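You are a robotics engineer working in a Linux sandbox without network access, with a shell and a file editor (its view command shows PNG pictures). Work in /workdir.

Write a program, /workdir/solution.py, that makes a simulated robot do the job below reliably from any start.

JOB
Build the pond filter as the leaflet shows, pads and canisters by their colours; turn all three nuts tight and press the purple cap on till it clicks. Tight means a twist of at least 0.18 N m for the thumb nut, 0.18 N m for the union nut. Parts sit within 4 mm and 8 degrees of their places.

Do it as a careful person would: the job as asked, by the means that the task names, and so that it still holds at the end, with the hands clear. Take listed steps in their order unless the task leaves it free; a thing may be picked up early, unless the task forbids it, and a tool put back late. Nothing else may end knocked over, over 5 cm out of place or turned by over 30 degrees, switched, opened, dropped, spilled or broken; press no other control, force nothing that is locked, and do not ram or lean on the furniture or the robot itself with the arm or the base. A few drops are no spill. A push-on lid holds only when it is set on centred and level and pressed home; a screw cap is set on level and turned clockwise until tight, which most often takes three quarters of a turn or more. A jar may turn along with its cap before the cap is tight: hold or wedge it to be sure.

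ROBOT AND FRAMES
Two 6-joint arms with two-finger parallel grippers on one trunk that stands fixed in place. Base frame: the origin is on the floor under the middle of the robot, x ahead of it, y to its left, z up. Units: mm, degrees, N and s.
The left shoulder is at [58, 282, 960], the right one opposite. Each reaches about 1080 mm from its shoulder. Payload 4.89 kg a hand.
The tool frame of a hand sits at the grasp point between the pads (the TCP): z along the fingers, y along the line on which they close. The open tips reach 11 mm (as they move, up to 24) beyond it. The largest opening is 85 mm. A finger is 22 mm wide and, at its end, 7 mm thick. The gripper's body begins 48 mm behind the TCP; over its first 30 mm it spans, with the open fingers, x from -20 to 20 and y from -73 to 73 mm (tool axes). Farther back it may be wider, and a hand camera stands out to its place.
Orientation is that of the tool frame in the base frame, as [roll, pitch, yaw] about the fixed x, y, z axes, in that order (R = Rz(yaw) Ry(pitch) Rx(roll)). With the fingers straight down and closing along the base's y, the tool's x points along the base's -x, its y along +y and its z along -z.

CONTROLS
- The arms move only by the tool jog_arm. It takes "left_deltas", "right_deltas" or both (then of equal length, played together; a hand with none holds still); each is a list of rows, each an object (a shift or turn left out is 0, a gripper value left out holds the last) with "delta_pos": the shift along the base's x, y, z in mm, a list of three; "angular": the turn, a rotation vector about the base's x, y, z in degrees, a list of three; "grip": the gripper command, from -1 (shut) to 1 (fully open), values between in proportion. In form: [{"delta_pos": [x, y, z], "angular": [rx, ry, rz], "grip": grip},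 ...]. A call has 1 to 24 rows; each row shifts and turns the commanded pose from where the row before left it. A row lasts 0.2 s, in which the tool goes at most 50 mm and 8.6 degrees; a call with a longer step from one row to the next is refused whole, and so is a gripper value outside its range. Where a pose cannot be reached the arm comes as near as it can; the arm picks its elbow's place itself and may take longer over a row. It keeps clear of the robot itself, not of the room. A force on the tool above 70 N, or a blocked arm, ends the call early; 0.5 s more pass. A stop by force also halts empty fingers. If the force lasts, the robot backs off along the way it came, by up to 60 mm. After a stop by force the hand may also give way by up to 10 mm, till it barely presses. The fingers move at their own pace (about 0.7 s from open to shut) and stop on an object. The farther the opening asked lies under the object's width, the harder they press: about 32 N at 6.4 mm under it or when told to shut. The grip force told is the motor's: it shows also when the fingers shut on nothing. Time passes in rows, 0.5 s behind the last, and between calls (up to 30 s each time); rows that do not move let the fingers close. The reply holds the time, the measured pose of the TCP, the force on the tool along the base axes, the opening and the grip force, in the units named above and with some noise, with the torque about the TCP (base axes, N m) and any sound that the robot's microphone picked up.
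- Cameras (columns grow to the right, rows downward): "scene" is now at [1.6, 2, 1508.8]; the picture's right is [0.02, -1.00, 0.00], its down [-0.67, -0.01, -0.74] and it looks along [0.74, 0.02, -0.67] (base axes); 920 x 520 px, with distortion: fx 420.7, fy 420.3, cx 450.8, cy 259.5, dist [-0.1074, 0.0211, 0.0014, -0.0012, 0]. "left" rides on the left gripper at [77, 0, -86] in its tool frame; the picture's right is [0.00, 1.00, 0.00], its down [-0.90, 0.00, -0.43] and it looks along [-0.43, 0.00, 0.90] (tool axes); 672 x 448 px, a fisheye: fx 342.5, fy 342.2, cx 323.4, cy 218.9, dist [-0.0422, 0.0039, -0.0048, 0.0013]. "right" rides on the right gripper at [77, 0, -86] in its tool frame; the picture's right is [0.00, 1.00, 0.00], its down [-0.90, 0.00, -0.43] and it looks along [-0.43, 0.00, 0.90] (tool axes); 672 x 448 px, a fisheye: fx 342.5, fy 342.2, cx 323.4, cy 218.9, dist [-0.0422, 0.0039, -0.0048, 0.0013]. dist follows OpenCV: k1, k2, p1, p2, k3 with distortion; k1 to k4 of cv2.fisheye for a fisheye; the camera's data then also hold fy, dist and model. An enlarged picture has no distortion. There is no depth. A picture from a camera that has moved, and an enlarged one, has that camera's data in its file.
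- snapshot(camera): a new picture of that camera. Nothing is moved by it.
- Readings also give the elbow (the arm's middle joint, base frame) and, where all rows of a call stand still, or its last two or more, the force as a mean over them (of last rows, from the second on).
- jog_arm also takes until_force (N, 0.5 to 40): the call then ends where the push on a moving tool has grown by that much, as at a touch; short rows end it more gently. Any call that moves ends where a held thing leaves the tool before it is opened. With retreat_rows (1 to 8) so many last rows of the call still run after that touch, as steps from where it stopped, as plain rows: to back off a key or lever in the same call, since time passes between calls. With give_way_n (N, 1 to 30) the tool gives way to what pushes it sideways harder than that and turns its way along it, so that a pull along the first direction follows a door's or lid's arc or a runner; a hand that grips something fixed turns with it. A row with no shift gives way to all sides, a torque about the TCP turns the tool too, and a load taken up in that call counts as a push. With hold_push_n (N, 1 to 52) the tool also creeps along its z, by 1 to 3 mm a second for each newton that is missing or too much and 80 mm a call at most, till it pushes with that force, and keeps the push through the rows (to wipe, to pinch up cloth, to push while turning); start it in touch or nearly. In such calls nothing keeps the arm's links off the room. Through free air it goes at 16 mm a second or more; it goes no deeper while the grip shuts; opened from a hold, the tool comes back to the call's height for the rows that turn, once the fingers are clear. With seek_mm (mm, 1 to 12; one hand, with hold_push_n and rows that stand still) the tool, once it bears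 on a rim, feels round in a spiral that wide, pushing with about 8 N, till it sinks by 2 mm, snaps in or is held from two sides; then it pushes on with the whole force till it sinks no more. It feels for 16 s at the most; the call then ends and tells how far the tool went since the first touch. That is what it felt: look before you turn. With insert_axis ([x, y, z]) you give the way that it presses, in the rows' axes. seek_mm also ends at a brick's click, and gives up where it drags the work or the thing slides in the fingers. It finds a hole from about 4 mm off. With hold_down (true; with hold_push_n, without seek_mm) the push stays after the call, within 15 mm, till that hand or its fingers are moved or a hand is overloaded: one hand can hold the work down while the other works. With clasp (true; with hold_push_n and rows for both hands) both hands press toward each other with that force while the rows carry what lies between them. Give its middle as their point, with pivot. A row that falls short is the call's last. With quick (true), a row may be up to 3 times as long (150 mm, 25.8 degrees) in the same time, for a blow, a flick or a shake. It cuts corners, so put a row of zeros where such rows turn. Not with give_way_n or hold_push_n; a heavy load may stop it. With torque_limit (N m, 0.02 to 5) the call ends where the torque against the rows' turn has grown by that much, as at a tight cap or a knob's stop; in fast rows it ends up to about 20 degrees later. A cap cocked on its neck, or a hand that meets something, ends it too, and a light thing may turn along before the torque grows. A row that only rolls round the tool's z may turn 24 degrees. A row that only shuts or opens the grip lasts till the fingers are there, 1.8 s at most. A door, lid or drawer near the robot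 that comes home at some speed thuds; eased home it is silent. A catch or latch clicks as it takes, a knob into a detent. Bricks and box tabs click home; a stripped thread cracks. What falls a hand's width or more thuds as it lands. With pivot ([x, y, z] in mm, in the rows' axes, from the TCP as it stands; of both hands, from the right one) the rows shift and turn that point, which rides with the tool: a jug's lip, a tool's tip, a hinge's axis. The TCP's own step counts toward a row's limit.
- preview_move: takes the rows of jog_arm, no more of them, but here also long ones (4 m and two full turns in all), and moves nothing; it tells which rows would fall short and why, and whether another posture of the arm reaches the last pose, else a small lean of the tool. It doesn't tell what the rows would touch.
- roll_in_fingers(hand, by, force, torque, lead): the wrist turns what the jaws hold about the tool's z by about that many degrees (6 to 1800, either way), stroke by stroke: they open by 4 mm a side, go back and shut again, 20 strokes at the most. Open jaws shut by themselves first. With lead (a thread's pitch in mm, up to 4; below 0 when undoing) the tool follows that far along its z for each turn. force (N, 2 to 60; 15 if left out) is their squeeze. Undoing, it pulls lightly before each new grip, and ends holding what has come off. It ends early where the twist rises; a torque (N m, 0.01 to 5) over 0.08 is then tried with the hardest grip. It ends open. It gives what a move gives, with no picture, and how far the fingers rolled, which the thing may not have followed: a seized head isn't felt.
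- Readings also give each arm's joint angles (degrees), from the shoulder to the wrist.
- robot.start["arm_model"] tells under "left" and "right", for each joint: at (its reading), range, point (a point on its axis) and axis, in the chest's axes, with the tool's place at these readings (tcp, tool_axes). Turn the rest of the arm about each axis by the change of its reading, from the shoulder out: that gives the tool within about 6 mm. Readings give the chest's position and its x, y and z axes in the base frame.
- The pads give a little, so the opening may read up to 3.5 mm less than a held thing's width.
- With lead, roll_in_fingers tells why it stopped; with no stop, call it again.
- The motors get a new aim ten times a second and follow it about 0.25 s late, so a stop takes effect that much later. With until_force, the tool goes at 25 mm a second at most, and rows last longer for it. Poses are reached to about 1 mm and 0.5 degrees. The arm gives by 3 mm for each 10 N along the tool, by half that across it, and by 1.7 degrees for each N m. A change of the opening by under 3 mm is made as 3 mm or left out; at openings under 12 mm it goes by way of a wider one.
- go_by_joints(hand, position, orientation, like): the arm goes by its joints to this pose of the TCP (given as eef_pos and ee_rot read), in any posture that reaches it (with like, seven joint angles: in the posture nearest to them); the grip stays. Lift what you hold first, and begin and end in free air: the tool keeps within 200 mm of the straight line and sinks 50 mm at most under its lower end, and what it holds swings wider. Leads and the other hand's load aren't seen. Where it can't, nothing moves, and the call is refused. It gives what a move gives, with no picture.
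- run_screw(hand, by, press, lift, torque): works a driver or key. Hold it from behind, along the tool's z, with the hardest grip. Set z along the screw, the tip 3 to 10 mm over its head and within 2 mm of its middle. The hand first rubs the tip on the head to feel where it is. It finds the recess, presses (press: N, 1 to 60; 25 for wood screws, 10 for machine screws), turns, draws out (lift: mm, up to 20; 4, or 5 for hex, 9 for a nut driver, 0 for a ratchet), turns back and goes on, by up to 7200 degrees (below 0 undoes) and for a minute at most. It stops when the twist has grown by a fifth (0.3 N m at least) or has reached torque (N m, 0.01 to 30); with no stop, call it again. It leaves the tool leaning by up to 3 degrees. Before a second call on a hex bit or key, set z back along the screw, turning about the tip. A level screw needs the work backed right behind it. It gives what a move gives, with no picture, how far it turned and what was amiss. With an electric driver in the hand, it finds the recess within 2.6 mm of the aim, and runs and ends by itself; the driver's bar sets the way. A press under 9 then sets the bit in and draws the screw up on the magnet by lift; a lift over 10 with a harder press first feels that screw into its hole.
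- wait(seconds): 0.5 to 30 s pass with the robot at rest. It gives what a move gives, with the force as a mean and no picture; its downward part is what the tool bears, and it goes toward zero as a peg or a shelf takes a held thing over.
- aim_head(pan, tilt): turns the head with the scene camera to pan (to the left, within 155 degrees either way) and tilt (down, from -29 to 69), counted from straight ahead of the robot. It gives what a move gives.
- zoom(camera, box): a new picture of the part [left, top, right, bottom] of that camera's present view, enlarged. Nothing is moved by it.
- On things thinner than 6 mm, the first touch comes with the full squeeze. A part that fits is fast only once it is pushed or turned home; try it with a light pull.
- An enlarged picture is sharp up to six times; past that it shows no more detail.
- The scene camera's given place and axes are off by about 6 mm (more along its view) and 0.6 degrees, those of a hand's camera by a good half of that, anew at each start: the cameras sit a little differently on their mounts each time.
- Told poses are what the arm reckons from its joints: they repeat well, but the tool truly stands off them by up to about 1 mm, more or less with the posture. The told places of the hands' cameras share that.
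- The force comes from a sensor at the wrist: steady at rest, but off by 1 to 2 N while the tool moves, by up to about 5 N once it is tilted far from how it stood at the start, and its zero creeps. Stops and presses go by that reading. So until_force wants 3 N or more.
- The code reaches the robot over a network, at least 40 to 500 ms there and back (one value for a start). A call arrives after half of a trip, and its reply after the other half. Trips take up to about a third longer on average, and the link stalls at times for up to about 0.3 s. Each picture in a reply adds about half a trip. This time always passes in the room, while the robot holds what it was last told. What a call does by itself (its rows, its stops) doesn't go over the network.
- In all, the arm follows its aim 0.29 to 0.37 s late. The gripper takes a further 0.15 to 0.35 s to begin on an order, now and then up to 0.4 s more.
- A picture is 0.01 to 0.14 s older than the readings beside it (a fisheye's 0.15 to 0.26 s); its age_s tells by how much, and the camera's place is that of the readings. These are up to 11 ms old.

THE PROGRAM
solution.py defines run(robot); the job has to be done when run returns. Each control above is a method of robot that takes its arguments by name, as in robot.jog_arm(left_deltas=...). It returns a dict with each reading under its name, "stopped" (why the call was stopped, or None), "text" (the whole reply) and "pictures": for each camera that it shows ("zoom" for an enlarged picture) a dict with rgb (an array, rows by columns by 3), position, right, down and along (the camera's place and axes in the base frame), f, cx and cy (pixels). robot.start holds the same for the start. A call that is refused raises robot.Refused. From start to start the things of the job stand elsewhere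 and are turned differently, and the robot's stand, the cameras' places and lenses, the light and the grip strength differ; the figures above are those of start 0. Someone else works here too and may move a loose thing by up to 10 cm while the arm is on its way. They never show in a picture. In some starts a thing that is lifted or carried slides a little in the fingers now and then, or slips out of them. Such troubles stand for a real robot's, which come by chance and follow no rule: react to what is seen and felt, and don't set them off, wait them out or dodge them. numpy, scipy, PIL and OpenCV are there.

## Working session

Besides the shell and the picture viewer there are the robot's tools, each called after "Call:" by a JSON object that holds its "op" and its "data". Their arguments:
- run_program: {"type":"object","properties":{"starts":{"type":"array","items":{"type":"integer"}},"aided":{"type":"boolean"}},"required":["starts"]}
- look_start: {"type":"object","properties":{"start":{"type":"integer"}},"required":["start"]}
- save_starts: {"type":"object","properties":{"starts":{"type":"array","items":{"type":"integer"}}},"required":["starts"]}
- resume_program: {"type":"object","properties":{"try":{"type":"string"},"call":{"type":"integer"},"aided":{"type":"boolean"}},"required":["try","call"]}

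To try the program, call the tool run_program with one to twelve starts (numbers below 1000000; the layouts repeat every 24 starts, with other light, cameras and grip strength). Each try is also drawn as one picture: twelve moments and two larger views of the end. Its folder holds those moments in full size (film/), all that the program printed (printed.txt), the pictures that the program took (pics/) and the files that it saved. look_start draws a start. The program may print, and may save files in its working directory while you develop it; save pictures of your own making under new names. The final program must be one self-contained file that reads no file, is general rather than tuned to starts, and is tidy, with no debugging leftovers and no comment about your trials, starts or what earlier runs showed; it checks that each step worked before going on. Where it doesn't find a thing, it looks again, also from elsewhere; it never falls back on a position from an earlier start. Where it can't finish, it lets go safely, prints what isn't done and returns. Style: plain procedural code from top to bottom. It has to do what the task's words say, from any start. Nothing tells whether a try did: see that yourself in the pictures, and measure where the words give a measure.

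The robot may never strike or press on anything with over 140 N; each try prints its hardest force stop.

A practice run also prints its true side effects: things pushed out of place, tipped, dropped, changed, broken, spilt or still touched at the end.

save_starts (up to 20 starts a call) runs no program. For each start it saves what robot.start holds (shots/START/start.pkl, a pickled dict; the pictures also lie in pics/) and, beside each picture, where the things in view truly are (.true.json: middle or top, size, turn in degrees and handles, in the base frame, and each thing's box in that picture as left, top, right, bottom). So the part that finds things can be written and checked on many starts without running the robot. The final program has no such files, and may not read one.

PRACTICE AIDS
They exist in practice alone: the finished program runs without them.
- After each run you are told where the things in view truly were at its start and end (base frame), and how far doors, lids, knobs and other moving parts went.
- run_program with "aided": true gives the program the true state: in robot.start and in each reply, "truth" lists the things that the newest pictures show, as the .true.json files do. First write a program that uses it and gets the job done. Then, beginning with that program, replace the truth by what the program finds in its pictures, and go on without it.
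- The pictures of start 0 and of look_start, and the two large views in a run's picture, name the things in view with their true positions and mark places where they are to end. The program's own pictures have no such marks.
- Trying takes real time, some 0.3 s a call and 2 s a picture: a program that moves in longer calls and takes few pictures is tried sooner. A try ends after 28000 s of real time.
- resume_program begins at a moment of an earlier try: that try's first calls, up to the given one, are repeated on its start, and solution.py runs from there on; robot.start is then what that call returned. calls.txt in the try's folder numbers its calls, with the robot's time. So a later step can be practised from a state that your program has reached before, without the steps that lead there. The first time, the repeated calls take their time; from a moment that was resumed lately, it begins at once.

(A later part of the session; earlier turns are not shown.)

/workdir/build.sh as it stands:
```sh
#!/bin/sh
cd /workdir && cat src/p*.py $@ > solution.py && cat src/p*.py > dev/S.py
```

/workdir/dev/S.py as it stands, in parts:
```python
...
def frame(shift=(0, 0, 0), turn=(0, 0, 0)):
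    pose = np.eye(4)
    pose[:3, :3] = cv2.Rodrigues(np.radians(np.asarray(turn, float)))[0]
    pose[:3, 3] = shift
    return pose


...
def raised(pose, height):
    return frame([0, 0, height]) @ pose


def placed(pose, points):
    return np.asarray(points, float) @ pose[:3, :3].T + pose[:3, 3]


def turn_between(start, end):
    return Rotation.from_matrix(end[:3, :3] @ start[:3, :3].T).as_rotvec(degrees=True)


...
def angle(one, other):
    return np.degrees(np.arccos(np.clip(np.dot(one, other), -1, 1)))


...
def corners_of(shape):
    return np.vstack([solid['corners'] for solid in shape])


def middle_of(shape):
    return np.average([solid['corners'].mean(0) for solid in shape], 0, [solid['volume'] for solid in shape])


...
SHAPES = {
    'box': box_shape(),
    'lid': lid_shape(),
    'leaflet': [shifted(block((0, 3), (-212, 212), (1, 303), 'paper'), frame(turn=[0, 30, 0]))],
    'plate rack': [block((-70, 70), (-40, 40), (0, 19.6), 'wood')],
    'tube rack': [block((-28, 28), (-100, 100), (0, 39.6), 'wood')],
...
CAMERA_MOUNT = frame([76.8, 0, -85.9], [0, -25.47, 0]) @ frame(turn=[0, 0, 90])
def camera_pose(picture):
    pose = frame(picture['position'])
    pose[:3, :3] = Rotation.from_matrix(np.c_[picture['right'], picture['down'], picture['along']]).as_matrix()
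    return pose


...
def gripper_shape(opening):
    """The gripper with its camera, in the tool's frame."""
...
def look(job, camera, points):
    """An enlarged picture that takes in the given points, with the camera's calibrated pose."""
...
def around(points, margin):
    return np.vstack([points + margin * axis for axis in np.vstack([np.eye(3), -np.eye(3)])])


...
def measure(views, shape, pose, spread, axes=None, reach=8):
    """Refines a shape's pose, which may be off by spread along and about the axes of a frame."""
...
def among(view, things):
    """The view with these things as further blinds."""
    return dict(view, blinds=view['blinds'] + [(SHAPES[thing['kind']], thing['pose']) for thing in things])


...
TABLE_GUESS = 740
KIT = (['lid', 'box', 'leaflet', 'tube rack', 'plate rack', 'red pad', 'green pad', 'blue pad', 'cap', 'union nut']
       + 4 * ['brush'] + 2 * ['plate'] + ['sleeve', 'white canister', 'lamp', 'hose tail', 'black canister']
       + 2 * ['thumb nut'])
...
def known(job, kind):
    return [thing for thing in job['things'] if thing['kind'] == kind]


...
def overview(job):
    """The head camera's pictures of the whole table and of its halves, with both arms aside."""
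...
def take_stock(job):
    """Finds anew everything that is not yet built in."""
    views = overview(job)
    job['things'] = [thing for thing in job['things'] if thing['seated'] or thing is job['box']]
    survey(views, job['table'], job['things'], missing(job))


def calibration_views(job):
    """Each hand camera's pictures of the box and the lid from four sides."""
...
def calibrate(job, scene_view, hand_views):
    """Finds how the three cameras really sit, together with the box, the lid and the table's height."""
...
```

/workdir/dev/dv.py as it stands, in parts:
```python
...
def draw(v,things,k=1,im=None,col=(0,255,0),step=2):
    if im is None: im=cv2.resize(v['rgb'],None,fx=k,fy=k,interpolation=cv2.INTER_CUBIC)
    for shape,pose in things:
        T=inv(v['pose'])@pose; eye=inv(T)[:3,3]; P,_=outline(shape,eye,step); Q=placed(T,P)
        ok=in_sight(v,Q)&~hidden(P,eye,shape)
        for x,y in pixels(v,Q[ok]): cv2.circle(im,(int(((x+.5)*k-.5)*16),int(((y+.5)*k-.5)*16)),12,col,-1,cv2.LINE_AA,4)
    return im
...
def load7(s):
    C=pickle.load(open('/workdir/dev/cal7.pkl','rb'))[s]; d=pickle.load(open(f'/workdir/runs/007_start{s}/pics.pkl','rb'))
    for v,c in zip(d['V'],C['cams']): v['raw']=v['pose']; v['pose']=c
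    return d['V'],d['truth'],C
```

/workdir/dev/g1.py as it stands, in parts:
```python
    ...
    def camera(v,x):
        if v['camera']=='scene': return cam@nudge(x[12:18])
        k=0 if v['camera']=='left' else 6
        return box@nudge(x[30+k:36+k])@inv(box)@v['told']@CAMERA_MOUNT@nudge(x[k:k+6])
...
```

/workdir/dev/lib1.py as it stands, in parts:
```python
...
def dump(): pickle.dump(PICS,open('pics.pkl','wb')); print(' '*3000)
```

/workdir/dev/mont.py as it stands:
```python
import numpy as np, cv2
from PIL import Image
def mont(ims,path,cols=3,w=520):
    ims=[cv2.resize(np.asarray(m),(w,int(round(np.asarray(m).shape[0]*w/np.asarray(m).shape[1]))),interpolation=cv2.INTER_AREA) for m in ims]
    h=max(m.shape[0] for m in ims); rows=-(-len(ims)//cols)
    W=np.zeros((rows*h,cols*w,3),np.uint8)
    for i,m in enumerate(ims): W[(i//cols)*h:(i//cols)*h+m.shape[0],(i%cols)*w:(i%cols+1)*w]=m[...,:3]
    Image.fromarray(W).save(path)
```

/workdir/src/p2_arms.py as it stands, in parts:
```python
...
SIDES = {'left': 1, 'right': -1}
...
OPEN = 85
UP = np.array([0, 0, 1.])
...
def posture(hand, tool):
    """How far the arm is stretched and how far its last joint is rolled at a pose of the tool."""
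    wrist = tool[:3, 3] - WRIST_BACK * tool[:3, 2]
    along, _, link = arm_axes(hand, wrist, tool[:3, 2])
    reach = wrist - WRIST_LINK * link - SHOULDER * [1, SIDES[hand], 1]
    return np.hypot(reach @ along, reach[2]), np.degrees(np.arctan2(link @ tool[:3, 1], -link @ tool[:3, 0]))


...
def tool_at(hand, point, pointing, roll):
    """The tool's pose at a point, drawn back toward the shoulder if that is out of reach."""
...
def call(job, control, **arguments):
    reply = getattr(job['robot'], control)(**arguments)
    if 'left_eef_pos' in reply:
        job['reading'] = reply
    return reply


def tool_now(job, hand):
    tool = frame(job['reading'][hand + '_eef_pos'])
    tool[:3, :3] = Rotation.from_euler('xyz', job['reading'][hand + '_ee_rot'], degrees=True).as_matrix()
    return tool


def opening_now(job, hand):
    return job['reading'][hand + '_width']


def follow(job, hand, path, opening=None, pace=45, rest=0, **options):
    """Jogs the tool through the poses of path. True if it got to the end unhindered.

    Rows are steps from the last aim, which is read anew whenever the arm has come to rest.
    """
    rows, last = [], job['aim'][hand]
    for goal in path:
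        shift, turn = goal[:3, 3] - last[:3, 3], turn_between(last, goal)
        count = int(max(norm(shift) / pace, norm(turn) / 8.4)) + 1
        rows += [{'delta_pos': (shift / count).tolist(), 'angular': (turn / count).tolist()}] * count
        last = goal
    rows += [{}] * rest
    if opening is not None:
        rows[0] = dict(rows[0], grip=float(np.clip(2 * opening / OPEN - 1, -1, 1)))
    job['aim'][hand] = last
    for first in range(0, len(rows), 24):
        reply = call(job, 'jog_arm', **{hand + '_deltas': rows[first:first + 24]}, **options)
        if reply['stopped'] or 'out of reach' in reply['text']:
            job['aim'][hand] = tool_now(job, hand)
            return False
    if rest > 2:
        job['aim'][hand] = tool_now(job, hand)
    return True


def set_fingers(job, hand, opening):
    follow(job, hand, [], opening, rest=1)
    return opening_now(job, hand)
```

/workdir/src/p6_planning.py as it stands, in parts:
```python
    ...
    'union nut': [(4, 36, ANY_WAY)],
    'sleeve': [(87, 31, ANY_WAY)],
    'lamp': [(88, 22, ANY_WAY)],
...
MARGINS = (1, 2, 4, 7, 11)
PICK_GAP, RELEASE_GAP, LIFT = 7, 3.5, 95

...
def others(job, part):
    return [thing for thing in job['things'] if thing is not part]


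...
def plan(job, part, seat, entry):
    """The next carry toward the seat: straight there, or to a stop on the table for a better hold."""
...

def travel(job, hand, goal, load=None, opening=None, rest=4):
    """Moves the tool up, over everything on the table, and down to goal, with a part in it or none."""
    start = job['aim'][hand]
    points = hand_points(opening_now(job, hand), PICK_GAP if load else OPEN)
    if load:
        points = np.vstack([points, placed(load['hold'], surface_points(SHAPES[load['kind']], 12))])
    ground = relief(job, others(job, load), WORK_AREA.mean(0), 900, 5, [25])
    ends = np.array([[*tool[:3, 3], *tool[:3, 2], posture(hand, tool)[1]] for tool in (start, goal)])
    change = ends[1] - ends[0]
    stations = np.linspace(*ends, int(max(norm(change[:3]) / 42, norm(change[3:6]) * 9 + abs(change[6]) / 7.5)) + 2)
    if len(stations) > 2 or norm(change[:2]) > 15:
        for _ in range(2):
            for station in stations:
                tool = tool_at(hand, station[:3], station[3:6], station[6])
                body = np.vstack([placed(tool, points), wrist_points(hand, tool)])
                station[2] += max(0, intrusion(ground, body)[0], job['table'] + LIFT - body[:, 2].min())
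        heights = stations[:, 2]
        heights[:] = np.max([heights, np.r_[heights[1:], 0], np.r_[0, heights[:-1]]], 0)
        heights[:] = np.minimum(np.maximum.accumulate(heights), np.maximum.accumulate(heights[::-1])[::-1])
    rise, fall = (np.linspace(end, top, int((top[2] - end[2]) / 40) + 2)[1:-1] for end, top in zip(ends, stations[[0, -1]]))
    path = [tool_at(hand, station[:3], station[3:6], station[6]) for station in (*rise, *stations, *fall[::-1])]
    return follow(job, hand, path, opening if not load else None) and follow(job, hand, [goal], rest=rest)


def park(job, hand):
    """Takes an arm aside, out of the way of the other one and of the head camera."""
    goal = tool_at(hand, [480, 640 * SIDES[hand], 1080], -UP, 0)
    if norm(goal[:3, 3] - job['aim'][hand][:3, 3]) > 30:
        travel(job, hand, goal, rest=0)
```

```bash
cd /workdir && export OPENBLAS_NUM_THREADS=1 && python - <<'E'
s=open('src/p2_arms.py').read()
s=s.replace("""    rows, last = [], job['aim'][hand]
""","""    rows = [] if opening is None else [{'grip': float(np.clip(2 * opening / OPEN - 1, -1, 1))}]
    last = job['aim'][hand]
""").replace("""    if opening is not None:
        rows[0] = dict(rows[0], grip=float(np.clip(2 * opening / OPEN - 1, -1, 1)))
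""","").replace("follow(job, hand, [], opening, rest=1)","follow(job, hand, [], opening)")
s=s.replace("Jogs the tool through the poses of path.","Sets the fingers, then jogs the tool through the poses of path.")
open('src/p2_arms.py','w').write(s)
s=open('src/p6_planning.py').read()
s=s.replace("return follow(job, hand, path, opening if not load else None) and follow(job, hand, [goal], rest=rest)","return follow(job, hand, path + [goal], rest=rest)").replace("load=None, opening=None, rest=4","load=None, rest=4").replace("PICK_GAP if load else OPEN)","0)")
open('src/p6_planning.py','w').write(s)
E
cat > src/p8_handling.py <<'E'


# ---------------------------------------------------------------- handling

IN_HAND = np.array([1, .3, .7, .7, 1.5, .7])
TOUCH = 6


def picture_of(job, hand, part, margin=25):
    view = look(job, hand, around(placed(part['pose'], corners_of(SHAPES[part['kind']])), margin))
    return among(view, others(job, part))


def locate(job, hand, part):
    """Measures a loose part with the hand's camera. False if it isn't where it was."""
    shape, pose = SHAPES[part['kind']], part['pose']
    view = picture_of(job, hand, part)
    tilt = 2 if placed(pose, corners_of(shape))[:, 2].min() > job['table'] + 3 else .05
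    pose, share = measure([view], shape, pose, [3, 3, .2, tilt, tilt, 6], reach=12)
    part['pose'] = pose
    return share > .5


def take(job, part, move):
    """Grips a part as planned. False if it has to be looked for or planned for again."""
    hand, width, planned = move['hand'], move['width'], part['pose']
    park(job, next(other for other in SIDES if other != hand))
    if not travel(job, hand, raised(planned @ move['grip'], LIFT)):
        return False
    if not locate(job, hand, part):
        take_stock(job)
        return False
    tool = part['pose'] @ move['grip']
    if norm(tool[:3, 3] - (planned @ move['grip'])[:3, 3]) > 6 or norm(turn_between(planned, part['pose'])) > 6:
        return False
    if not (follow(job, hand, [raised(tool, 25)], width + 2 * PICK_GAP, rest=3)
            and follow(job, hand, [raised(tool, 20), tool], until_force=TOUCH)):
        withdraw(job, hand)
        return False
    if set_fingers(job, hand, width - 7) < width - 6:
        withdraw(job, hand)
        return False
    part['hold'] = inv(move['grip'])
    return True


def withdraw(job, hand, height=60):
    """Opens the fingers a little, rises clear and opens them wide."""
    tool = job['aim'][hand]
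    above = tool_at(hand, tool[:3, 3] + height * UP, tool[:3, 2], posture(hand, tool)[1])
    follow(job, hand, [raised(tool, 25), above], opening_now(job, hand) + 2 * RELEASE_GAP + 1, pace=25)
    follow(job, hand, [], OPEN, rest=3)


def measure_hold(job, hand, part):
    """Measures how a part sits in the fingers, allowing for its having slid. Gives the picture."""
    tool = tool_now(job, hand)
    part['pose'] = tool @ part['hold']
    view = picture_of(job, hand, part, 45)
    firm, slid = (measure([view], SHAPES[part['kind']], part['pose'], IN_HAND * play, tool @ frame([0, 0, 15]), reach)
                  for play, reach in ((1, 6), ([4, 1, 6, 1, 6, 1], 20)))
    part['pose'], share = slid if slid[1] > firm[1] + .08 else firm
    part['hold'] = inv(tool) @ part['pose']
    return view if share > .4 else None


def put(job, part, move, step):
    """Carries the held part to its goal, lowers it until it bears, and lets go."""
    hand, goal = move['hand'], move['goal']
    entry = step['entry'] if move['final'] else 0
    if not (follow(job, hand, [raised(job['aim'][hand], 40)], pace=20)
            and travel(job, hand, raised(goal @ move['grip'], entry + 25), part)):
        return False
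    view = measure_hold(job, hand, part)
    if not view:
        return False
    tool = goal @ inv(part['hold'])
    follow(job, hand, [raised(tool, entry + 15), raised(tool, entry + 8)], rest=3)
    follow(job, hand, [raised(tool, entry + 4), raised(tool, -2 * (not step['drop']))], until_force=TOUCH)
    part['pose'] = tool_now(job, hand) @ part['hold']
    print('  stop above goal', (part['pose'] - goal)[:3, 3], job['reading'][hand + '_ft_force'])
    withdraw(job, hand)
    part['pose'] = raised(part['pose'], -step['drop'] * move['final'])
    return True


def inspect(job, hand, part, seat):
    """Measures a part that has been let go. True if it sits in its seat."""
    part['pose'], share = measure([picture_of(job, hand, part)], SHAPES[part['kind']], part['pose'], [1, 1, 2, 1, 1, 1])
    print('  inspect', (part['pose'] - seat)[:3, 3], angle(part['pose'][:3, 2], UP), share)
    return share > .3 and norm((part['pose'] - seat)[:3, 3]) < 13.5 and angle(part['pose'][:3, 2], UP) < 7


def install(job, step):
    seat = known(job, step['on'])[0]['pose'] @ frame(step['at'])
    for _ in range(6):
        parts = [thing for thing in known(job, step['kind']) if not thing['seated']]
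        if not parts:
            take_stock(job)
            continue
        moves = [(plan(job, part, raised(seat, step['drop']), step['entry']), part) for part in parts]
        move, part = min(moves, key=lambda pair: pair[0]['cost'] if pair[0] else np.inf)
        if not move:
            return False
        if not take(job, part, move):
            continue
        if not put(job, part, move, step):
            return False
        if move['final'] and inspect(job, move['hand'], part, seat):
            part['seated'] = True
            return True
    return False


def step(kind, on, at, entry, drop=0):
    return dict(kind=kind, on=on, at=at, entry=entry, drop=drop)


STEPS = [
    step('plate', 'box', (0, 41, 6), 60), step('plate', 'box', (0, -59, 6), 60),
    step('blue pad', 'box', (0, 20, 6), 46, 14), step('green pad', 'box', (0, -9, 6), 46, 14),
    step('red pad', 'box', (0, -38, 6), 46, 14),
    *(step('brush', 'box', (x, y, 6), 60) for x in (30, -30) for y in (65, 101)),
    step('black canister', 'box', (38, -92, 6), 60), step('white canister', 'box', (-38, -92, 6), 60),
    step('lid', 'box', (0, 0, 65.4), 24),
    step('thumb nut', 'box', (0, -141, 70), 12), step('thumb nut', 'box', (0, 141, 70), 12),
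    step('hose tail', 'lid', (0, 83, 34.1), 11), step('union nut', 'lid', (0, 83, 33), 52),
    step('sleeve', 'lid', (0, -92, -49.9), 92), step('lamp', 'lid', (0, -92, -30.9), 85),
    step('cap', 'lid', (0, -92, 32.6), 38),
]


def begin(robot):
    pictures = robot.start['pictures']
    job = dict(robot=robot, reading=robot.start, lens=pictures, table=TABLE_GUESS, things=[],
               mount=dict(left=CAMERA_MOUNT, right=CAMERA_MOUNT, scene=camera_pose(pictures['scene'])))
    job['aim'] = {hand: tool_now(job, hand) for hand in SIDES}
    survey(overview(job), job['table'], job['things'], KIT[:3])
    job['box'] = known(job, 'box')[0]
    pair = [placed(thing['pose'], corners_of(SHAPES[thing['kind']])) for thing in job['things'][:2]]
    scene_view = look(job, 'scene', around(np.vstack(pair), 20))
    calibrate(job, scene_view, calibration_views(job))
    take_stock(job)
    job['used'] = np.array([thing['pose'][:2, 3] for thing in job['things']])
    return job
E
cat > dev/log.py <<'E'


import pickle, time, traceback
np.set_printoptions(precision=2, suppress=True, linewidth=200)
LOG = dict(views=[], depth=0, calls=0, fits=[])
def six(T): return np.r_[T[:3,3],turn_between(np.eye(4),T)]
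def wrap(name, show):
    f = globals()[name]
    def g(*a, **k):
        t = time.process_time(); r = f(*a, **k); show(r, time.process_time() - t, *a, **k); return r
    globals()[name] = g
def _call(r, t, job, control, **k):
    LOG['calls'] += 1
    if r.get('stopped') and 'until_force' not in k or 'out of reach' in r['text']: print('  !!', LOG['calls'], r['stopped'], [l for l in r['text'].split('\n') if 'reach' in l])
    for l in r['text'].split('\n'):
        if 'sound' in l or 'heard' in l: print('  ~', LOG['calls'], l)
wrap('call', _call)
def _look(r, t, job, cam, pts):
    r['n'] = len(LOG['views']); LOG['views'].append(dict(r, rgb=cv2.imencode('.jpg', r['rgb'][..., ::-1], [1, 97, cv2.IMWRITE_JPEG_SAMPLING_FACTOR, cv2.IMWRITE_JPEG_SAMPLING_FACTOR_444])[1], blinds=[], call=LOG['calls'], opening=opening_now(job, cam) if cam in SIDES else 0, things=[dict(x) for x in job['things']], table=job['table']))
wrap('look', _look)
def _measure(r, t, views, shape, pose, spread, axes=None, reach=8):
    if views[0]['camera'] != 'scene' and not LOG['depth']:
        kind = [k for k in SHAPES if SHAPES[k] is shape]; A = axes if axes is not None else frame(placed(pose, middle_of(shape)))
        LOG['fits'].append((views[0]['n'], kind, pose, r[0], spread, axes, reach, r[1]))
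        print('   m', views[0]['n'], *kind, six(inv(A) @ r[0] @ inv(pose) @ A), '%.2f' % r[1])
wrap('measure', _measure)
_survey = survey
def survey(views, table, things, kinds):
    LOG['depth'] += 1; n = len(things); t = time.process_time(); _survey(views, table, things, kinds); LOG['depth'] -= 1
    print('  survey view', views[0]['n'], len(things) - n, 'of', len(kinds), '%.0fs' % (time.process_time() - t), [x['kind'] for x in things[n:] if x['pose'][2, 2] < .7])
wrap('plan', lambda r, t, job, part, *a: print('  plan', part['kind'], part['pose'][:3, 3].round(), r and ('%.1f' % r['cost'], r['way'], r['final'], r['goal'][:3, 3].round().tolist()), '%.1fs' % t))
wrap('calibrate', lambda r, t, job, *a: print('calibrated %.3f' % r, six(job['box']['pose']), *[six(inv(CAMERA_MOUNT) @ job['mount'][h]) for h in SIDES]))
wrap('take', lambda r, t, job, part, move: print('  take', r, opening_now(job, move['hand']), job['reading'][move['hand'] + '_grip_force']))
def keep(job):
    pickle.dump({k: v for k, v in job.items() if k not in ('robot', 'reading', 'lens')} | dict(lens={c: dict(l, rgb=l['rgb'].shape) for c, l in job['lens'].items()}), open('job%d.pkl' % LOG['calls'], 'wb'))
def _install(r, t, job, step):
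    print('== %s %s %s  call %d  t=%.0f' % (step['kind'], step['at'], r, LOG['calls'], job['reading']['time'])); keep(job)
wrap('install', _install)
def restore(robot, blob, calls):
    import base64, zlib
    job = pickle.loads(zlib.decompress(base64.b85decode(blob))); LOG['calls'] = calls
    for l in job['lens'].values(): l['rgb'] = np.zeros(l['rgb'], np.uint8)
    job.update(robot=robot); call(job, 'wait', seconds=.5)
    job['aim'] = {h: tool_now(job, h) for h in SIDES}
    return job
def guarded(f):
    def run(robot):
        try: f(robot)
        except Exception: print(traceback.format_exc())
        pickle.dump(LOG, open('log.pkl', 'wb')); print(' ' * 3000)
    return run
E
cat > dev/e6.py <<'E'
@guarded
def run(robot):
    job = begin(robot); keep(job); print('begun', LOG['calls'])
    for s in STEPS[:13]:
        if not install(job, s): break
E
sed -i 's/PICK_GAP, RELEASE_GAP, LIFT = 7, 3.5, 95/PICK_GAP, RELEASE_GAP, LIFT = 7, 3.5, 100/' src/p6_planning.py
./build.sh dev/log.py dev/e6.py
cat > dev/g6.py <<'E'
from dv import *
import os
for s in [int(a) for a in sys.argv[1:]]:
    f=f'dev/things{s}.pkl'
    if not os.path.exists(f):
        V,tr,C=load7(s); th=[]; survey(V[:3],C['box'][2,3],th,KIT); pickle.dump(th,open(f,'wb'))
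    th=pickle.load(open(f,'rb')); job=dict(things=th); job['box']=known(job,'box')[0]; job['table']=job['box']['pose'][2,3]; job['used']=np.array([t['pose'][:2,3] for t in th])
    o=[];t0=time.time()
    for st in STEPS:
        seat=known(job,st['on'])[0]['pose']@frame(st['at']); r=''
        for _ in range(4):
            moves=[(plan(job,p,raised(seat,st['drop']),st['entry']),p) for p in known(job,st['kind']) if not p['seated']]
            if not moves: r+=' missing'; break
            m,p=min(moves,key=lambda pair: pair[0]['cost'] if pair[0] else np.inf)
            if not m: r+=' NONE'; p['pose']=seat; p['seated']=True; break
            r+=' %s%d/%d:%.0f'%(m['way'][0][0],m['way'][1],m['way'][2],m['cost']); p['pose']=m['goal']
            if m['final']: p['pose']=seat; p['seated']=True; break
        o.append(st['kind']+r)
    print(s,'%.0fs'%(time.time()-t0),' | '.join(o))
E
python dev/g6.py 0 3
```

```text
0 19s plate l0/-10:4 | plate l0/-20:6 | blue pad l1/-20:18 | green pad l0/-15:14 | red pad l1/-35:19 | brush l0/-15:8 | brush l0/-25:8 | brush l0/-5:5 | brush l0/0:5 | black canister r0/-15:6 | white canister r0/0:5 | lid r2/-20:16 | thumb nut r0/-45:13 | thumb nut r0/-85:32 l0/-45:13 | hose tail r0/-20:7 | union nut r0/-25:10 | sleeve NONE | lamp r0/-10:12 | cap r0/-10:7
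3 14s plate l0/-15:5 | plate l0/-25:8 | blue pad l1/35:24 | green pad l0/-25:33 | red pad l0/-25:25 | brush l0/-40:15 | brush l0/-20:9 | brush l0/-15:6 | brush l0/-25:8 | black canister r0/-25:9 | white canister r0/-10:6 | lid l3/-40:22 | thumb nut r0/50:17 | thumb nut r0/-95:34 l0/45:13 | hose tail r0/-35:12 | union nut r0/-50:31 | sleeve NONE | lamp r0/-25:15 | cap r0/-20:9
```

```bash
cd /workdir && export OPENBLAS_NUM_THREADS=1 && sed -i "s/if not m: r+=' NONE';/if not m: r+=' NONE %s %s'%([k for k in holds(job,p,p['pose'],PICK_GAP,LIFT)][:30],[k for k in holds(job,p,raised(seat,st['drop']),RELEASE_GAP,st['entry']+25)][:30]);/" dev/g6.py && python dev/g6.py 0 | grep -o 'sleeve.*'; python - <<'E'
from dev.dv import *
for t in pickle.load(open('dev/things0.pkl','rb')): print(t['kind'],six(t['pose']))
E
```

```text
sleeve NONE [('left', 0, -50), ('right', 0, -50), ('left', 0, -45), ('right', 0, -45), ('left', 0, -40), ('right', 0, -40), ('left', 0, -35), ('right', 0, -35), ('left', 0, -30), ('right', 0, -30), ('left', 0, -25), ('right', 0, -25), ('right', 0, -20), ('left', 0, -20), ('right', 0, -15), ('right', 0, -10), ('right', 0, -5), ('right', 0, 0), ('right', 0, 5), ('right', 0, 10), ('right', 0, 15), ('right', 0, 20), ('left', 0, 20), ('right', 0, 25), ('left', 0, 25), ('right', 0, 30), ('left', 0, 30), ('right', 0, 35), ('left', 0, 35), ('right', 0, 40)] [] | lamp r0/-10:12 | cap r0/-10:7
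lid [715.03  -0.14 739.33   0.    -0.    -0.05]
box [890.32  -0.07 739.33   0.    -0.    -0.05]
leaflet [984.51  29.31 739.96  -0.    -0.     1.43]
tube rack [ 945.09 -313.95  739.33    0.      0.     18.71]
plate rack [982.67 344.29 739.33   0.     0.   153.59]
red pad [801.7  291.87 739.33  -0.     0.    89.72]
green pad [866.37 191.49 739.33   0.    -0.    -2.66]
blue pad [746.47 239.61 739.33   0.    -0.    95.61]
cap [ 971.36 -471.99  739.33    0.     -0.      0.  ]
union nut [ 829.84 -456.02  739.33    0.      0.      0.  ]
brush [689.34 200.11 739.33   0.    -0.     0.  ]
brush [667.13 332.36 739.33  -0.    -0.     0.  ]
brush [724.11 411.64 739.33   0.    -0.     0.  ]
brush [723.   509.97 739.33   0.    -0.     0.  ]
plate [990.75 362.84 745.33   0.    -0.   153.41]
plate [968.43 320.59 745.33   0.    -0.   153.06]
sleeve [ 784.59 -217.02  739.33    0.     -0.      0.  ]
white canister [ 696.51 -239.84  739.33    0.     -0.     -0.  ]
lamp [ 944.03 -313.68  745.33    0.      0.     18.71]
hose tail [ 967.04 -378.52  768.32    0.      0.     18.71]
black canister [ 717.02 -405.22  739.33   -0.     -0.      0.  ]
thumb nut [ 812.25 -374.13  751.38   75.36   51.95   54.74]
thumb nut [ 688.14 -342.12  751.38   68.27   65.14   68.64]
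```

```bash
cd /workdir && export OPENBLAS_NUM_THREADS=1 && sed -i "s/'sleeve': \[(87, 31/'sleeve': [(91, 31/" src/p6_planning.py && sed -i "s/(0, -92, -49.9), 92)/(0, -92, -49.9), 89, 3)/" src/p8_handling.py && ./build.sh dev/log.py dev/e6.py
```

```text
(no output)
```

Call:
{"op": "run_program", "data": {"starts": [0]}}

```text
start 0: the program ran to its end; ended at 510 s after 225 calls; force stops 0; side effects: none; picture: runs/008_start0/film.png
truly, at the start (base frame, mm): filter brush middle [690.0, 200.0, 781.0], turned 145.0 degrees; filter brush middle [724.0, 411.0, 781.0], turned -7.0 degrees; filter brush middle [667.0, 332.0, 781.0], turned -127.0 degrees; filter brush middle [723.0, 510.0, 781.0], turned 141.0 degrees; slotted plate middle [992.0, 363.0, 787.0], turned -116.0 degrees; slotted plate middle [970.0, 320.0, 787.0], turned -116.0 degrees; coarse foam pad middle [747.0, 240.0, 781.0], turned 6.0 degrees; medium foam pad middle [867.0, 191.0, 781.0], turned -93.0 degrees; fine foam pad middle [803.0, 292.0, 781.0], turned 0.0 degrees; zeolite canister middle [697.0, -240.0, 781.0], turned 154.0 degrees; carbon canister middle [718.0, -406.0, 781.0], turned 136.0 degrees; filter lid middle [715.0, 0.0, 769.0], turned -90.0 degrees; quartz sleeve middle [785.0, -217.0, 792.0], turned -72.0 degrees; ultraviolet lamp middle [945.0, -314.0, 796.0], turned -71.0 degrees; hose tail middle [967.0, -379.0, 794.0], turned -71.0 degrees; thumb nut middle [713.0, -344.0, 753.0], turned 177.0 degrees
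truly, at the end (base frame, mm): filter brush middle [860.0, 101.0, 787.0], turned 71.0 degrees; filter brush middle [920.0, 65.0, 787.0], turned -92.0 degrees; filter brush middle [861.0, 65.0, 787.0], turned 158.0 degrees; filter brush middle [921.0, 101.0, 787.0], turned 52.0 degrees; slotted plate middle [891.0, -59.0, 787.0], turned -90.0 degrees; slotted plate middle [891.0, 40.0, 787.0], turned -90.0 degrees; coarse foam pad middle [887.0, 17.0, 787.0], turned -93.0 degrees; medium foam pad middle [887.0, -12.0, 787.0], turned -94.0 degrees; fine foam pad middle [887.0, -42.0, 787.0], turned -93.0 degrees; zeolite canister middle [853.0, -93.0, 787.0], turned 169.0 degrees; carbon canister middle [928.0, -92.0, 787.0], turned 165.0 degrees; filter lid middle [715.0, 0.0, 769.0], turned -90.0 degrees; quartz sleeve middle [785.0, -217.0, 792.0], turned -72.0 degrees; ultraviolet lamp middle [945.0, -314.0, 796.0], turned -71.0 degrees; hose tail middle [967.0, -379.0, 794.0], turned -71.0 degrees; thumb nut middle [713.0, -344.0, 753.0], turned 177.0 degrees
```

```bash
cd /workdir && cut -c1-150 runs/008_start0/printed.txt | sed 's/  */ /g'
```

```text
 survey view 0 3 of 3 6s []
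 m 4 box [25.72 12.11 -0. 0. -0. 0.19] 0.41
 m 4 lid [24.31 11.52 0. -0. 0. 0.31] 0.36
calibrated 0.864 [890.2 -0.26 739.83 0. -0. -0.08] [ 1.79 -2.95 -2.41 -0.24 -0.15 0.01] [ 0.38 2.59 2.56 -0.49 -0.22 0.19]
 survey view 12 22 of 22 8s ['thumb nut', 'thumb nut']
begun 29
 plan plate [991. 363. 746.] ('4.9', ('left', 0, -15), True, [890.0, 41.0, 746.0]) 0.1s
 plan plate [969. 321. 746.] ('4.5', ('left', 0, -10), True, [890.0, 41.0, 746.0]) 0.1s
 m 15 plate [ 1.07 0.16 0.02 2.81 -1.73 1.24] 0.86
 take True 10.0 22.3
 m 16 plate [ 0.45 0.04 -0.06 -0.15 0.86 0.01] 0.91
 m 16 plate [ 1.48 0.17 -1.98 -0.11 7.01 0.04] 0.89
 stop above goal [0.2 0.28 0.48] [1.7, 0.1, 5.4]
 m 17 plate [-0.53 -0.51 0.23 0.21 -0.3 -0.02] 0.93
 inspect [-0.12 -0.08 0.71] 0.4350203096660059 0.9252609157039853
== plate (0, 41, 6) True call 42 t=115
 plan plate [991. 363. 746.] ('6.5', ('left', 0, -20), True, [890.0, -59.0, 746.0]) 0.1s
 m 18 plate [ 0.76 1.3 0.01 2.85 -1.95 0.3 ] 0.78
 take True 10.0 20.6
 m 19 plate [-0.34 0.11 -0.29 -0.19 1.25 -0.02] 0.94
 m 19 plate [ 1.56 0.17 -2.8 -0.12 3.91 0.04] 0.90
 stop above goal [-0.23 0.35 -0.06] [2.2, 0.2, 4.4]
 m 20 plate [-0.27 -0.15 0.4 0.13 -0.18 -0.25] 0.94
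 inspect [-0.37 0.29 0.34] 0.22194352137351087 0.9448818897637795
== plate (0, -59, 6) True call 55 t=143
 plan blue pad [746. 240. 740.] ('18.3', ('left', 1, -20), True, [890.0, 20.0, 760.0]) 0.2s
 m 21 blue pad [-0.13 0.17 -0.22 -0. 0. -0.15] 0.92
 take True 25.9 4.9
 m 22 blue pad [-0.06 -0.01 0.05 -0.04 1.8 -0.01] 0.57
 m 22 blue pad [-0.64 -0.02 1.04 0.04 2.21 -0. ] 0.55
 stop above goal [ 0.76 -0.04 -0.25] [0.2, 0.5, 0.8]
 m 23 blue pad [-1.8 -1.04 1.32 -0.34 -1.8 -2.15] 0.82
 inspect [-0.02 -1.29 1.09] 1.9436263242281486 0.8154968
== blue pad (0, 20, 6) True call 68 t=173
 plan green pad [866. 191. 740.] ('17.5', ('left', 1, -20), True, [890.0, -9.0, 760.0]) 0.1s
 m 24 green pad [ 0.84 0.54 -0.28 0.01 -0. -0.25] 0.93
 take True 25.9 5.5
 m 25 green pad [ 0.04 0.07 -0.1 -0.08 2.07 -0.12] 0.54
 m 25 green pad [ 0.03 0.06 -0.13 -0.05 2.15 -0.09] 0.54
 stop above goal [-0.54 -0.07 -0.19] [-0.6, 0.7, 1.1]
 m 26 green pad [-2.08 -0.5 0.22 0.63 -0.46 -1.45] 0.71
 inspect [-2.35 -0.22 0.04] 0.5603648666251536 0.7094101
== green pad (0, -9, 6) True call 81 t=198
 plan red pad [802. 292. 740.] ('20.8', ('left', 1, -40), True, [890.0, -38.0, 760.0]) 0.1s
 m 27 red pad [ 0.18 0.4 -0.31 0. 0.02 0.23] 0.87
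 take False 85.1 0.1
 plan red pad [802. 292. 740.] ('20.8', ('left', 1, -40), True, [890.0, -38.0, 760.0]) 0.1s
 m 28 red pad [-0.13 0.21 -0.32 0. 0. -0.41] 0.88
 take True 25.9 5.2
 m 29 red pad [ 0.63 -0.16 -0.83 0.33 2.3 -0.14] 0.62
 m 29 red pad [ 1.01 -0.11 -1.56 0.2 1.95 -0.19] 0.62
 stop above goal [ 0.44 -0.36 0.29] [-0.1, 0.6, 1.9]
 m 30 red pad [-0.81 -0.41 1.21 -0.55 -1.64 -0.17] 0.74
 inspect [ 0.55 -1.08 1.52] 1.9404691013714972 0.7356709
== red pad (0, -38, 6) True call 102 t=244
 plan brush [690. 200. 740.] ('9.4', ('left', 0, -20), True, [920.0, 65.0, 746.0]) 0.5s
 plan brush [724. 412. 740.] ('9.4', ('left', 0, -20), True, [920.0, 65.0, 746.0]) 0.5s
 plan brush [667. 333. 740.] ('9.4', ('left', 0, -20), True, [920.0, 65.0, 746.0]) 0.5s
 plan brush [723. 510. 740.] ('9.4', ('left', 0, -20), True, [920.0, 65.0, 746.0]) 0.5s
 m 31 brush [-0.61 -0.16 -0.02 -0. -0.01 0. ] 0.85
 take True 13.7 31.8
 m 32 brush [ 0.46 -0.02 0.32 0.09 -0.36 -0.03] 0.74
 m 32 brush [-0.84 -0.02 2.68 0.05 0.36 -0.02] 0.82
 stop above goal [-0.53 0.58 -0.04] [0.2, 0.6, 4.8]
 m 33 brush [-0.34 0.17 -0.16 -0.27 -0.23 0. ] 0.77
 inspect [-0.74 0.6 -0.2 ] 0.15572953911423984 0.7701238079666289
== brush (30, 65, 6) True call 116 t=278
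 plan brush [690. 200. 740.] ('7.9', ('left', 0, -25), True, [920.0, 101.0, 746.0]) 0.6s
 plan brush [667. 333. 740.] ('7.9', ('left', 0, -25), True, [920.0, 101.0, 746.0]) 0.6s
 plan brush [723. 510. 740.] ('7.9', ('left', 0, -25), True, [920.0, 101.0, 746.0]) 0.5s
 m 34 brush [-0.52 -0.08 -0.02 0. -0.01 -0. ] 0.84
 take True 14.1 32.1
 m 35 brush [ 0.16 0.04 0.22 0.42 0.09 -0.2 ] 0.78
 m 35 brush [-0.54 -0.01 1.37 0.38 0.6 -0.18] 0.77
 stop above goal [ 0.28 -0.01 -0.48] [0.7, 0.8, 3.4]
 m 36 brush [ 0.25 0.19 -0.49 -0.6 0. -0. ] 0.78
 inspect [ 0.53 -0.16 -0.97] 0.6014857491095941 0.7843137254901961
== brush (30, 101, 6) True call 129 t=309
 plan brush [690. 200. 740.] ('4.9', ('left', 0, -5), True, [860.0, 65.0, 746.0]) 0.6s
 plan brush [667. 333. 740.] ('4.9', ('left', 0, -5), True, [860.0, 65.0, 746.0]) 0.7s
 m 37 brush [-0.45 -0.29 -0.01 -0.01 -0.01 -0. ] 0.79
 take True 14.1 32.3
 m 38 brush [ 0.22 0.04 0.25 0.05 -0.13 -0. ] 0.74
 m 38 brush [-0.25 0.02 0.83 0.03 0.11 -0. ] 0.76
 stop above goal [ 0.24 -0.29 -0.2 ] [-0.3, 0.4, 4.8]
 m 39 brush [ 0.07 0.11 -0.4 -0.48 -0.1 0. ] 0.81
 inspect [ 0.37 -0.45 -0.6 ] 0.8260101386938079 0.8125900657991982
== brush (-30, 65, 6) True call 142 t=340
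 plan brush [690. 200. 740.] ('4.8', ('left', 0, 0), True, [860.0, 101.0, 746.0]) 0.7s
 m 40 brush [-0.57 -0.13 -0.01 -0.01 -0. 0. ] 0.81
 take True 13.7 32.5
 m 41 brush [ 0.02 0.07 0.04 0.72 0.02 -0. ] 0.76
 m 41 brush [ 0.32 -0.02 0.94 0.67 -0.54 0. ] 0.76
 stop above goal [-0.11 0.72 -0.3 ] [0.9, 0.4, 1.2]
 m 42 brush [ 0.06 0.04 -0.18 -0.82 0.13 0. ] 0.84
 inspect [-0.12 0.3 -0.47] 0.5259781428318099 0.841789640675901
== brush (-30, 101, 6) True call 155 t=369
 plan black canister [ 717. -405. 740.] ('5.8', ('right', 0, -15), True, [928.0, -92.0, 746.0]) 0.5s
 m 43 black canister [ 1.15 -0.56 -0.12 -0.01 -0.01 0.22] 0.71
 take True 15.9 19.5
 m 44 black canister [ 0.86 0.3 0.41 0.25 0.23 -0.08] 0.88
 m 44 black canister [-3.84 -0.02 3.38 0.09 4.44 -0.02] 0.65
 stop above goal [ 0.85 0.61 -0.59] [0.2, 1.8, 1.6]
 m 45 black canister [-0.24 -0.02 0.34 -0.02 0.09 0. ] 0.83
 inspect [ 0.56 0.57 -0.25] 0.09975418105773677 0.8263625860949234
== black canister (38, -92, 6) True call 170 t=404
 plan white canister [ 697. -240. 740.] ('4.7', ('right', 0, 0), True, [852.0, -92.0, 746.0]) 0.7s
 m 46 white canister [ 0.21 -0.47 -0.01 -0.01 -0.01 -0. ] 0.71
 take True 15.9 19.5
 m 47 white canister [ 0.11 0.22 -0.23 -0.05 -0.09 -0.01] 0.85
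 m 47 white canister [ 0.47 0.24 -0.92 -0.03 -0.25 -0.02] 0.85
 stop above goal [ 0.32 -0.51 -0.4 ] [0.8, 0.9, 1.2]
 m 48 white canister [ 0.4 -0.26 0.54 0. 0.05 0.03] 0.78
 inspect [ 0.69 -0.77 0.14] 0.2701294261649081 0.7840562391243143
== white canister (-38, -92, 6) True call 183 t=431
 plan lid [715. -0. 740.] ('15.7', ('right', 2, -20), True, [890.0, -0.0, 805.0]) 0.2s
 m 49 lid [-0.03 -0.11 -0.16 0.01 0. 0. ] 0.90
 take False 85.1 0.1
 plan lid [715. -0. 740.] ('15.7', ('right', 2, -20), True, [890.0, -0.0, 805.0]) 0.2s
 m 50 lid [-0.02 -0.13 -0.07 0.01 -0. -0.05] 0.91
 take False 85.1 0.0
 plan lid [715. -0. 740.] ('15.7', ('right', 2, -20), True, [890.0, -0.0, 805.0]) 0.2s
 m 51 lid [-0.17 0.3 -0.05 0.02 0. 0.03] 0.90
 take False 85.1 0.0
 plan lid [715. 0. 740.] ('15.7', ('right', 2, -20), True, [890.0, -0.0, 805.0]) 0.2s
 m 52 lid [ 0.15 0.04 -0.02 0.02 0. -0.01] 0.89
 take False 85.1 0.0
 plan lid [715. 0. 740.] ('15.7', ('right', 2, -20), True, [890.0, -0.0, 805.0]) 0.2s
 m 53 lid [-0.07 0.32 0.07 0.02 -0. 0.03] 0.90
 take False 85.1 0.0
 plan lid [715. 0. 740.] ('15.7', ('right', 2, -20), True, [890.0, -0.0, 805.0]) 0.2s
 m 54 lid [ 0.01 -0.43 -0.08 0.01 -0. -0. ] 0.92
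 take False 85.1 0.0
== lid (0, 0, 65.4) False call 225 t=510
 
```

```bash
cd /workdir && export OPENBLAS_NUM_THREADS=1 && cat >> dev/dv.py <<'E'
def loadlog(run):
    import glob
    L=pickle.load(open(glob.glob(f'/workdir/runs/{run}*/log.pkl')[0],'rb'))
    for v in L['views']:
        v['rgb']=cv2.imdecode(v['rgb'],1)[...,::-1].copy()
        if v['camera'] in SIDES: v['blinds']=[(gripper_shape(v['opening']+g),v['told']@frame([1,0,1])) for g in(-1,3)]
    return L
E
cat > dev/show.py <<'E'
from dv import *
L=loadlog(sys.argv[1]); ims=[]
for n in map(int,sys.argv[3:]):
    v=L['views'][n]; F=[f for f in L['fits'] if f[0]==n and f[1]]; seen=set(); th=[]
    for f in F:
        if f[1][0] not in seen: th.append((SHAPES[f[1][0]],f[3])); seen.add(f[1][0])
    im=draw(v,th,1); cv2.putText(im,str(n),(5,25),0,.9,(255,255,0),2); ims.append(im)
c=int(sys.argv[2]); mont(ims,'/workdir/pics/a.png',c,min(ims[0].shape[1],1500//c))
E
python dev/show.py 008 3 0 22 23 30 42 48; ls runs/008_start0/film; sed -n '82,90p;184,191p' runs/008_start0/calls.txt
```

```text
00_0s.png
01_25s.png
02_50s.png
03_92s.png
04_119s.png
05_143s.png
06_183s.png
07_216s.png
08_285s.png
09_358s.png
10_421s.png
11_510s.png
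82 204.4 s jog_arm
83 204.7 s zoom
84 207.5 s jog_arm
85 209.4 s jog_arm
86 211.5 s jog_arm
87 213.8 s jog_arm
88 216.0 s jog_arm
89 218.4 s jog_arm
90 218.6 s zoom
184 436.7 s jog_arm
185 437.0 s zoom
186 439.2 s jog_arm
187 441.1 s jog_arm
188 442.5 s jog_arm
189 444.8 s jog_arm
190 446.8 s jog_arm
191 449.3 s jog_arm
```

View /workdir/pics/a.png

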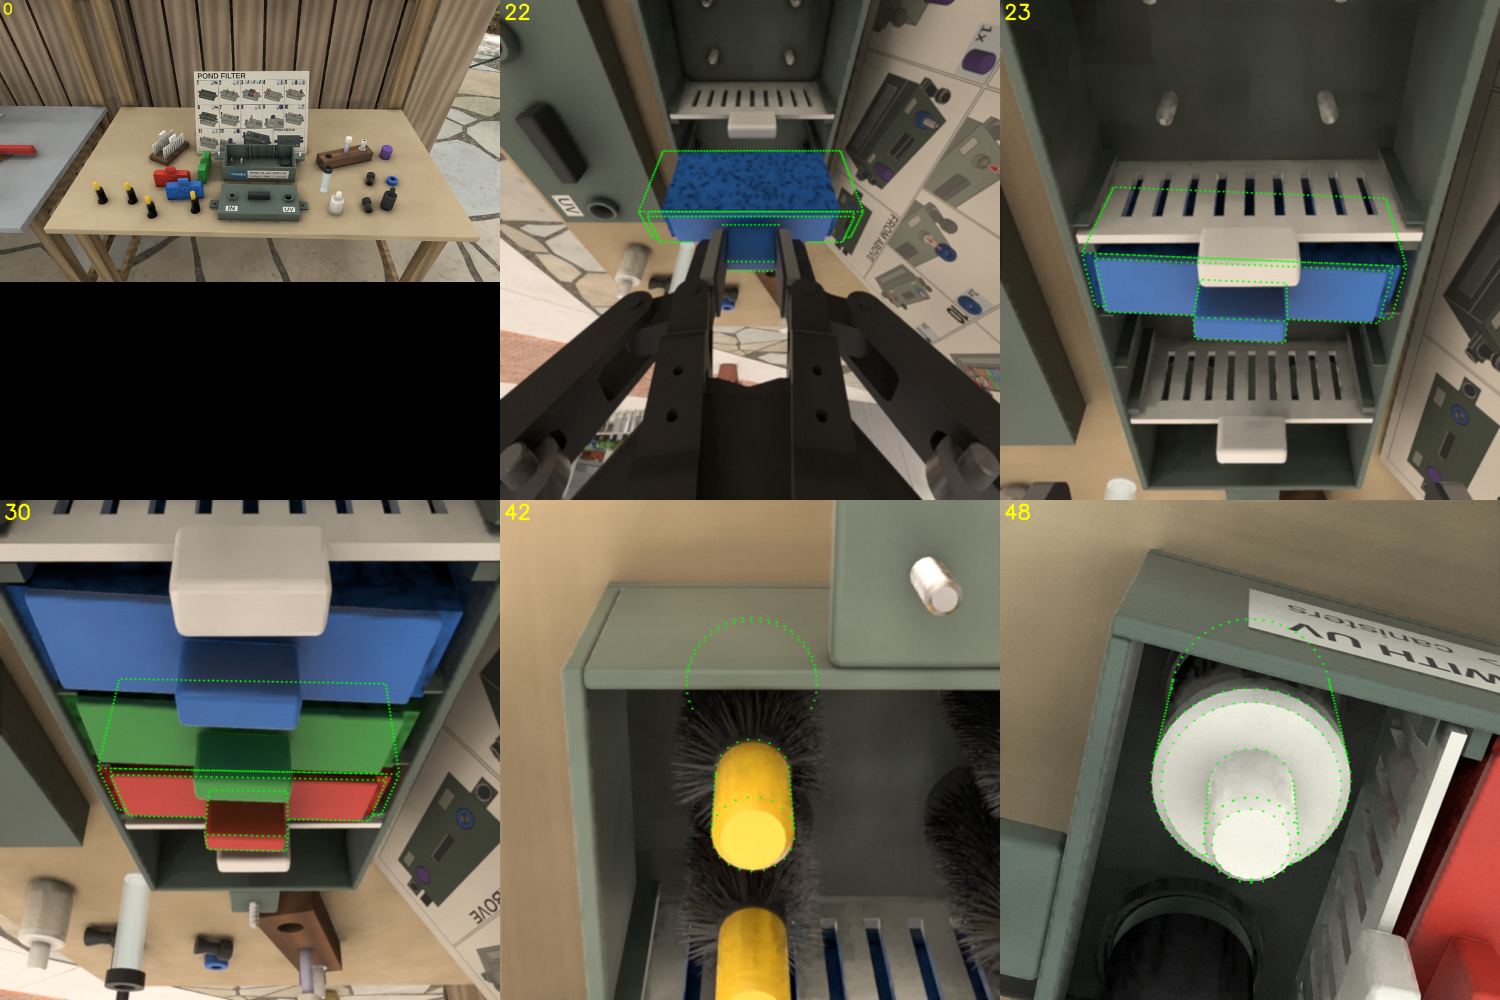

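```bash
cd /workdir && cat > solution.py <<'E'
def run(robot):
    robot.jog_arm(left_deltas=[{'delta_pos':[-10,0,20]}]*5+[{'delta_pos':[-20,40,0]}]*8)
    for i in range(7):
        r=robot.snapshot(camera='scene')
        print(r.get('time'),[(t['centre'],t['yaw'],t['tilt'],t['size']) for t in r['truth'] if 'pad' in t['name']])
        robot.wait(seconds=20)
E
```

```text
(no output)
```

Call:
{"op": "resume_program", "data": {"try": "008_start0", "call": 68, "aided": true}}

```text
start 0: the program ran to its end; ended at 325 s after 15 calls; force stops 0; side effects: none; picture: runs/009_start0/film.png
truly, at the start (base frame, mm): filter brush middle [690.0, 200.0, 781.0], turned 145.0 degrees; filter brush middle [724.0, 411.0, 781.0], turned -7.0 degrees; filter brush middle [667.0, 332.0, 781.0], turned -127.0 degrees; filter brush middle [723.0, 510.0, 781.0], turned 141.0 degrees; slotted plate middle [992.0, 363.0, 787.0], turned -116.0 degrees; slotted plate middle [970.0, 320.0, 787.0], turned -116.0 degrees; coarse foam pad middle [747.0, 240.0, 781.0], turned 6.0 degrees; medium foam pad middle [867.0, 191.0, 781.0], turned -93.0 degrees; fine foam pad middle [803.0, 292.0, 781.0], turned 0.0 degrees; zeolite canister middle [697.0, -240.0, 781.0], turned 154.0 degrees; carbon canister middle [718.0, -406.0, 781.0], turned 136.0 degrees; filter lid middle [715.0, 0.0, 769.0], turned -90.0 degrees; quartz sleeve middle [785.0, -217.0, 792.0], turned -72.0 degrees; ultraviolet lamp middle [945.0, -314.0, 796.0], turned -71.0 degrees; hose tail middle [967.0, -379.0, 794.0], turned -71.0 degrees; thumb nut middle [713.0, -344.0, 753.0], turned 177.0 degrees
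truly, at the end (base frame, mm): filter brush middle [690.0, 200.0, 781.0], turned 145.0 degrees; filter brush middle [724.0, 411.0, 781.0], turned -7.0 degrees; filter brush middle [667.0, 332.0, 781.0], turned -127.0 degrees; filter brush middle [723.0, 510.0, 781.0], turned 141.0 degrees; slotted plate middle [891.0, -60.0, 787.0], turned -90.0 degrees; slotted plate middle [891.0, 40.0, 787.0], turned -90.0 degrees; coarse foam pad middle [887.0, 17.0, 787.0], turned -93.0 degrees; medium foam pad middle [867.0, 191.0, 781.0], turned -93.0 degrees; fine foam pad middle [803.0, 292.0, 781.0], turned 0.0 degrees; zeolite canister middle [697.0, -240.0, 781.0], turned 154.0 degrees; carbon canister middle [718.0, -406.0, 781.0], turned 136.0 degrees; filter lid middle [715.0, 0.0, 769.0], turned -90.0 degrees; quartz sleeve middle [785.0, -217.0, 792.0], turned -72.0 degrees; ultraviolet lamp middle [945.0, -314.0, 796.0], turned -71.0 degrees; hose tail middle [967.0, -379.0, 794.0], turned -71.0 degrees; thumb nut middle [713.0, -344.0, 753.0], turned 177.0 degrees
None [([887.0, 17.0, 787.0], -93.0, 0, [24.0, 117.0, 82.0]), ([867.0, 191.0, 781.0], -93.0, 0, [24.0, 117.0, 82.0]), ([803.0, 292.0, 781.0], 0.0, 0, [24.0, 117.0, 82.0])]
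None [([887.0, 17.0, 787.0], -93.0, 0, [24.0, 117.0, 82.0]), ([867.0, 191.0, 781.0], -93.0, 0, [24.0, 117.0, 82.0]), ([803.0, 292.0, 781.0], 0.0, 0, [24.0, 117.0, 82.0])]
None [([887.0, 17.0, 787.0], -93.0, 0, [24.0, 117.0, 82.0]), ([867.0, 191.0, 781.0], -93.0, 0, [24.0, 117.0, 82.0]), ([803.0, 292.0, 781.0], 0.0, 0, [24.0, 117.0, 82.0])]
None [([887.0, 17.0, 787.0], -93.0, 0, [24.0, 117.0, 82.0]), ([867.0, 191.0, 781.0], -93.0, 0, [24.0, 117.0, 82.0]), ([803.0, 292.0, 781.0], 0.0, 0, [24.0, 117.0, 82.0])]
None [([887.0, 17.0, 787.0], -93.0, 0, [24.0, 117.0, 82.0]), ([867.0, 191.0, 781.0], -93.0, 0, [24.0, 117.0, 82.0]), ([803.0, 292.0, 781.0], 0.0, 0, [24.0, 117.0, 82.0])]
None [([887.0, 17.0, 787.0], -93.0, 0, [24.0, 117.0, 82.0]), ([867.0, 191.0, 781.0], -93.0, 0, [24.0, 117.0, 82.0]), ([803.0, 292.0, 781.0], 0.0, 0, [24.0, 117.0, 82.0])]
None [([887.0, 17.0, 787.0], -93.0, 0, [24.0, 117.0, 82.0]), ([867.0, 191.0, 781.0], -93.0, 0, [24.0, 117.0, 82.0]), ([803.0, 292.0, 781.0], 0.0, 0, [24.0, 117.0, 82.0])]
```

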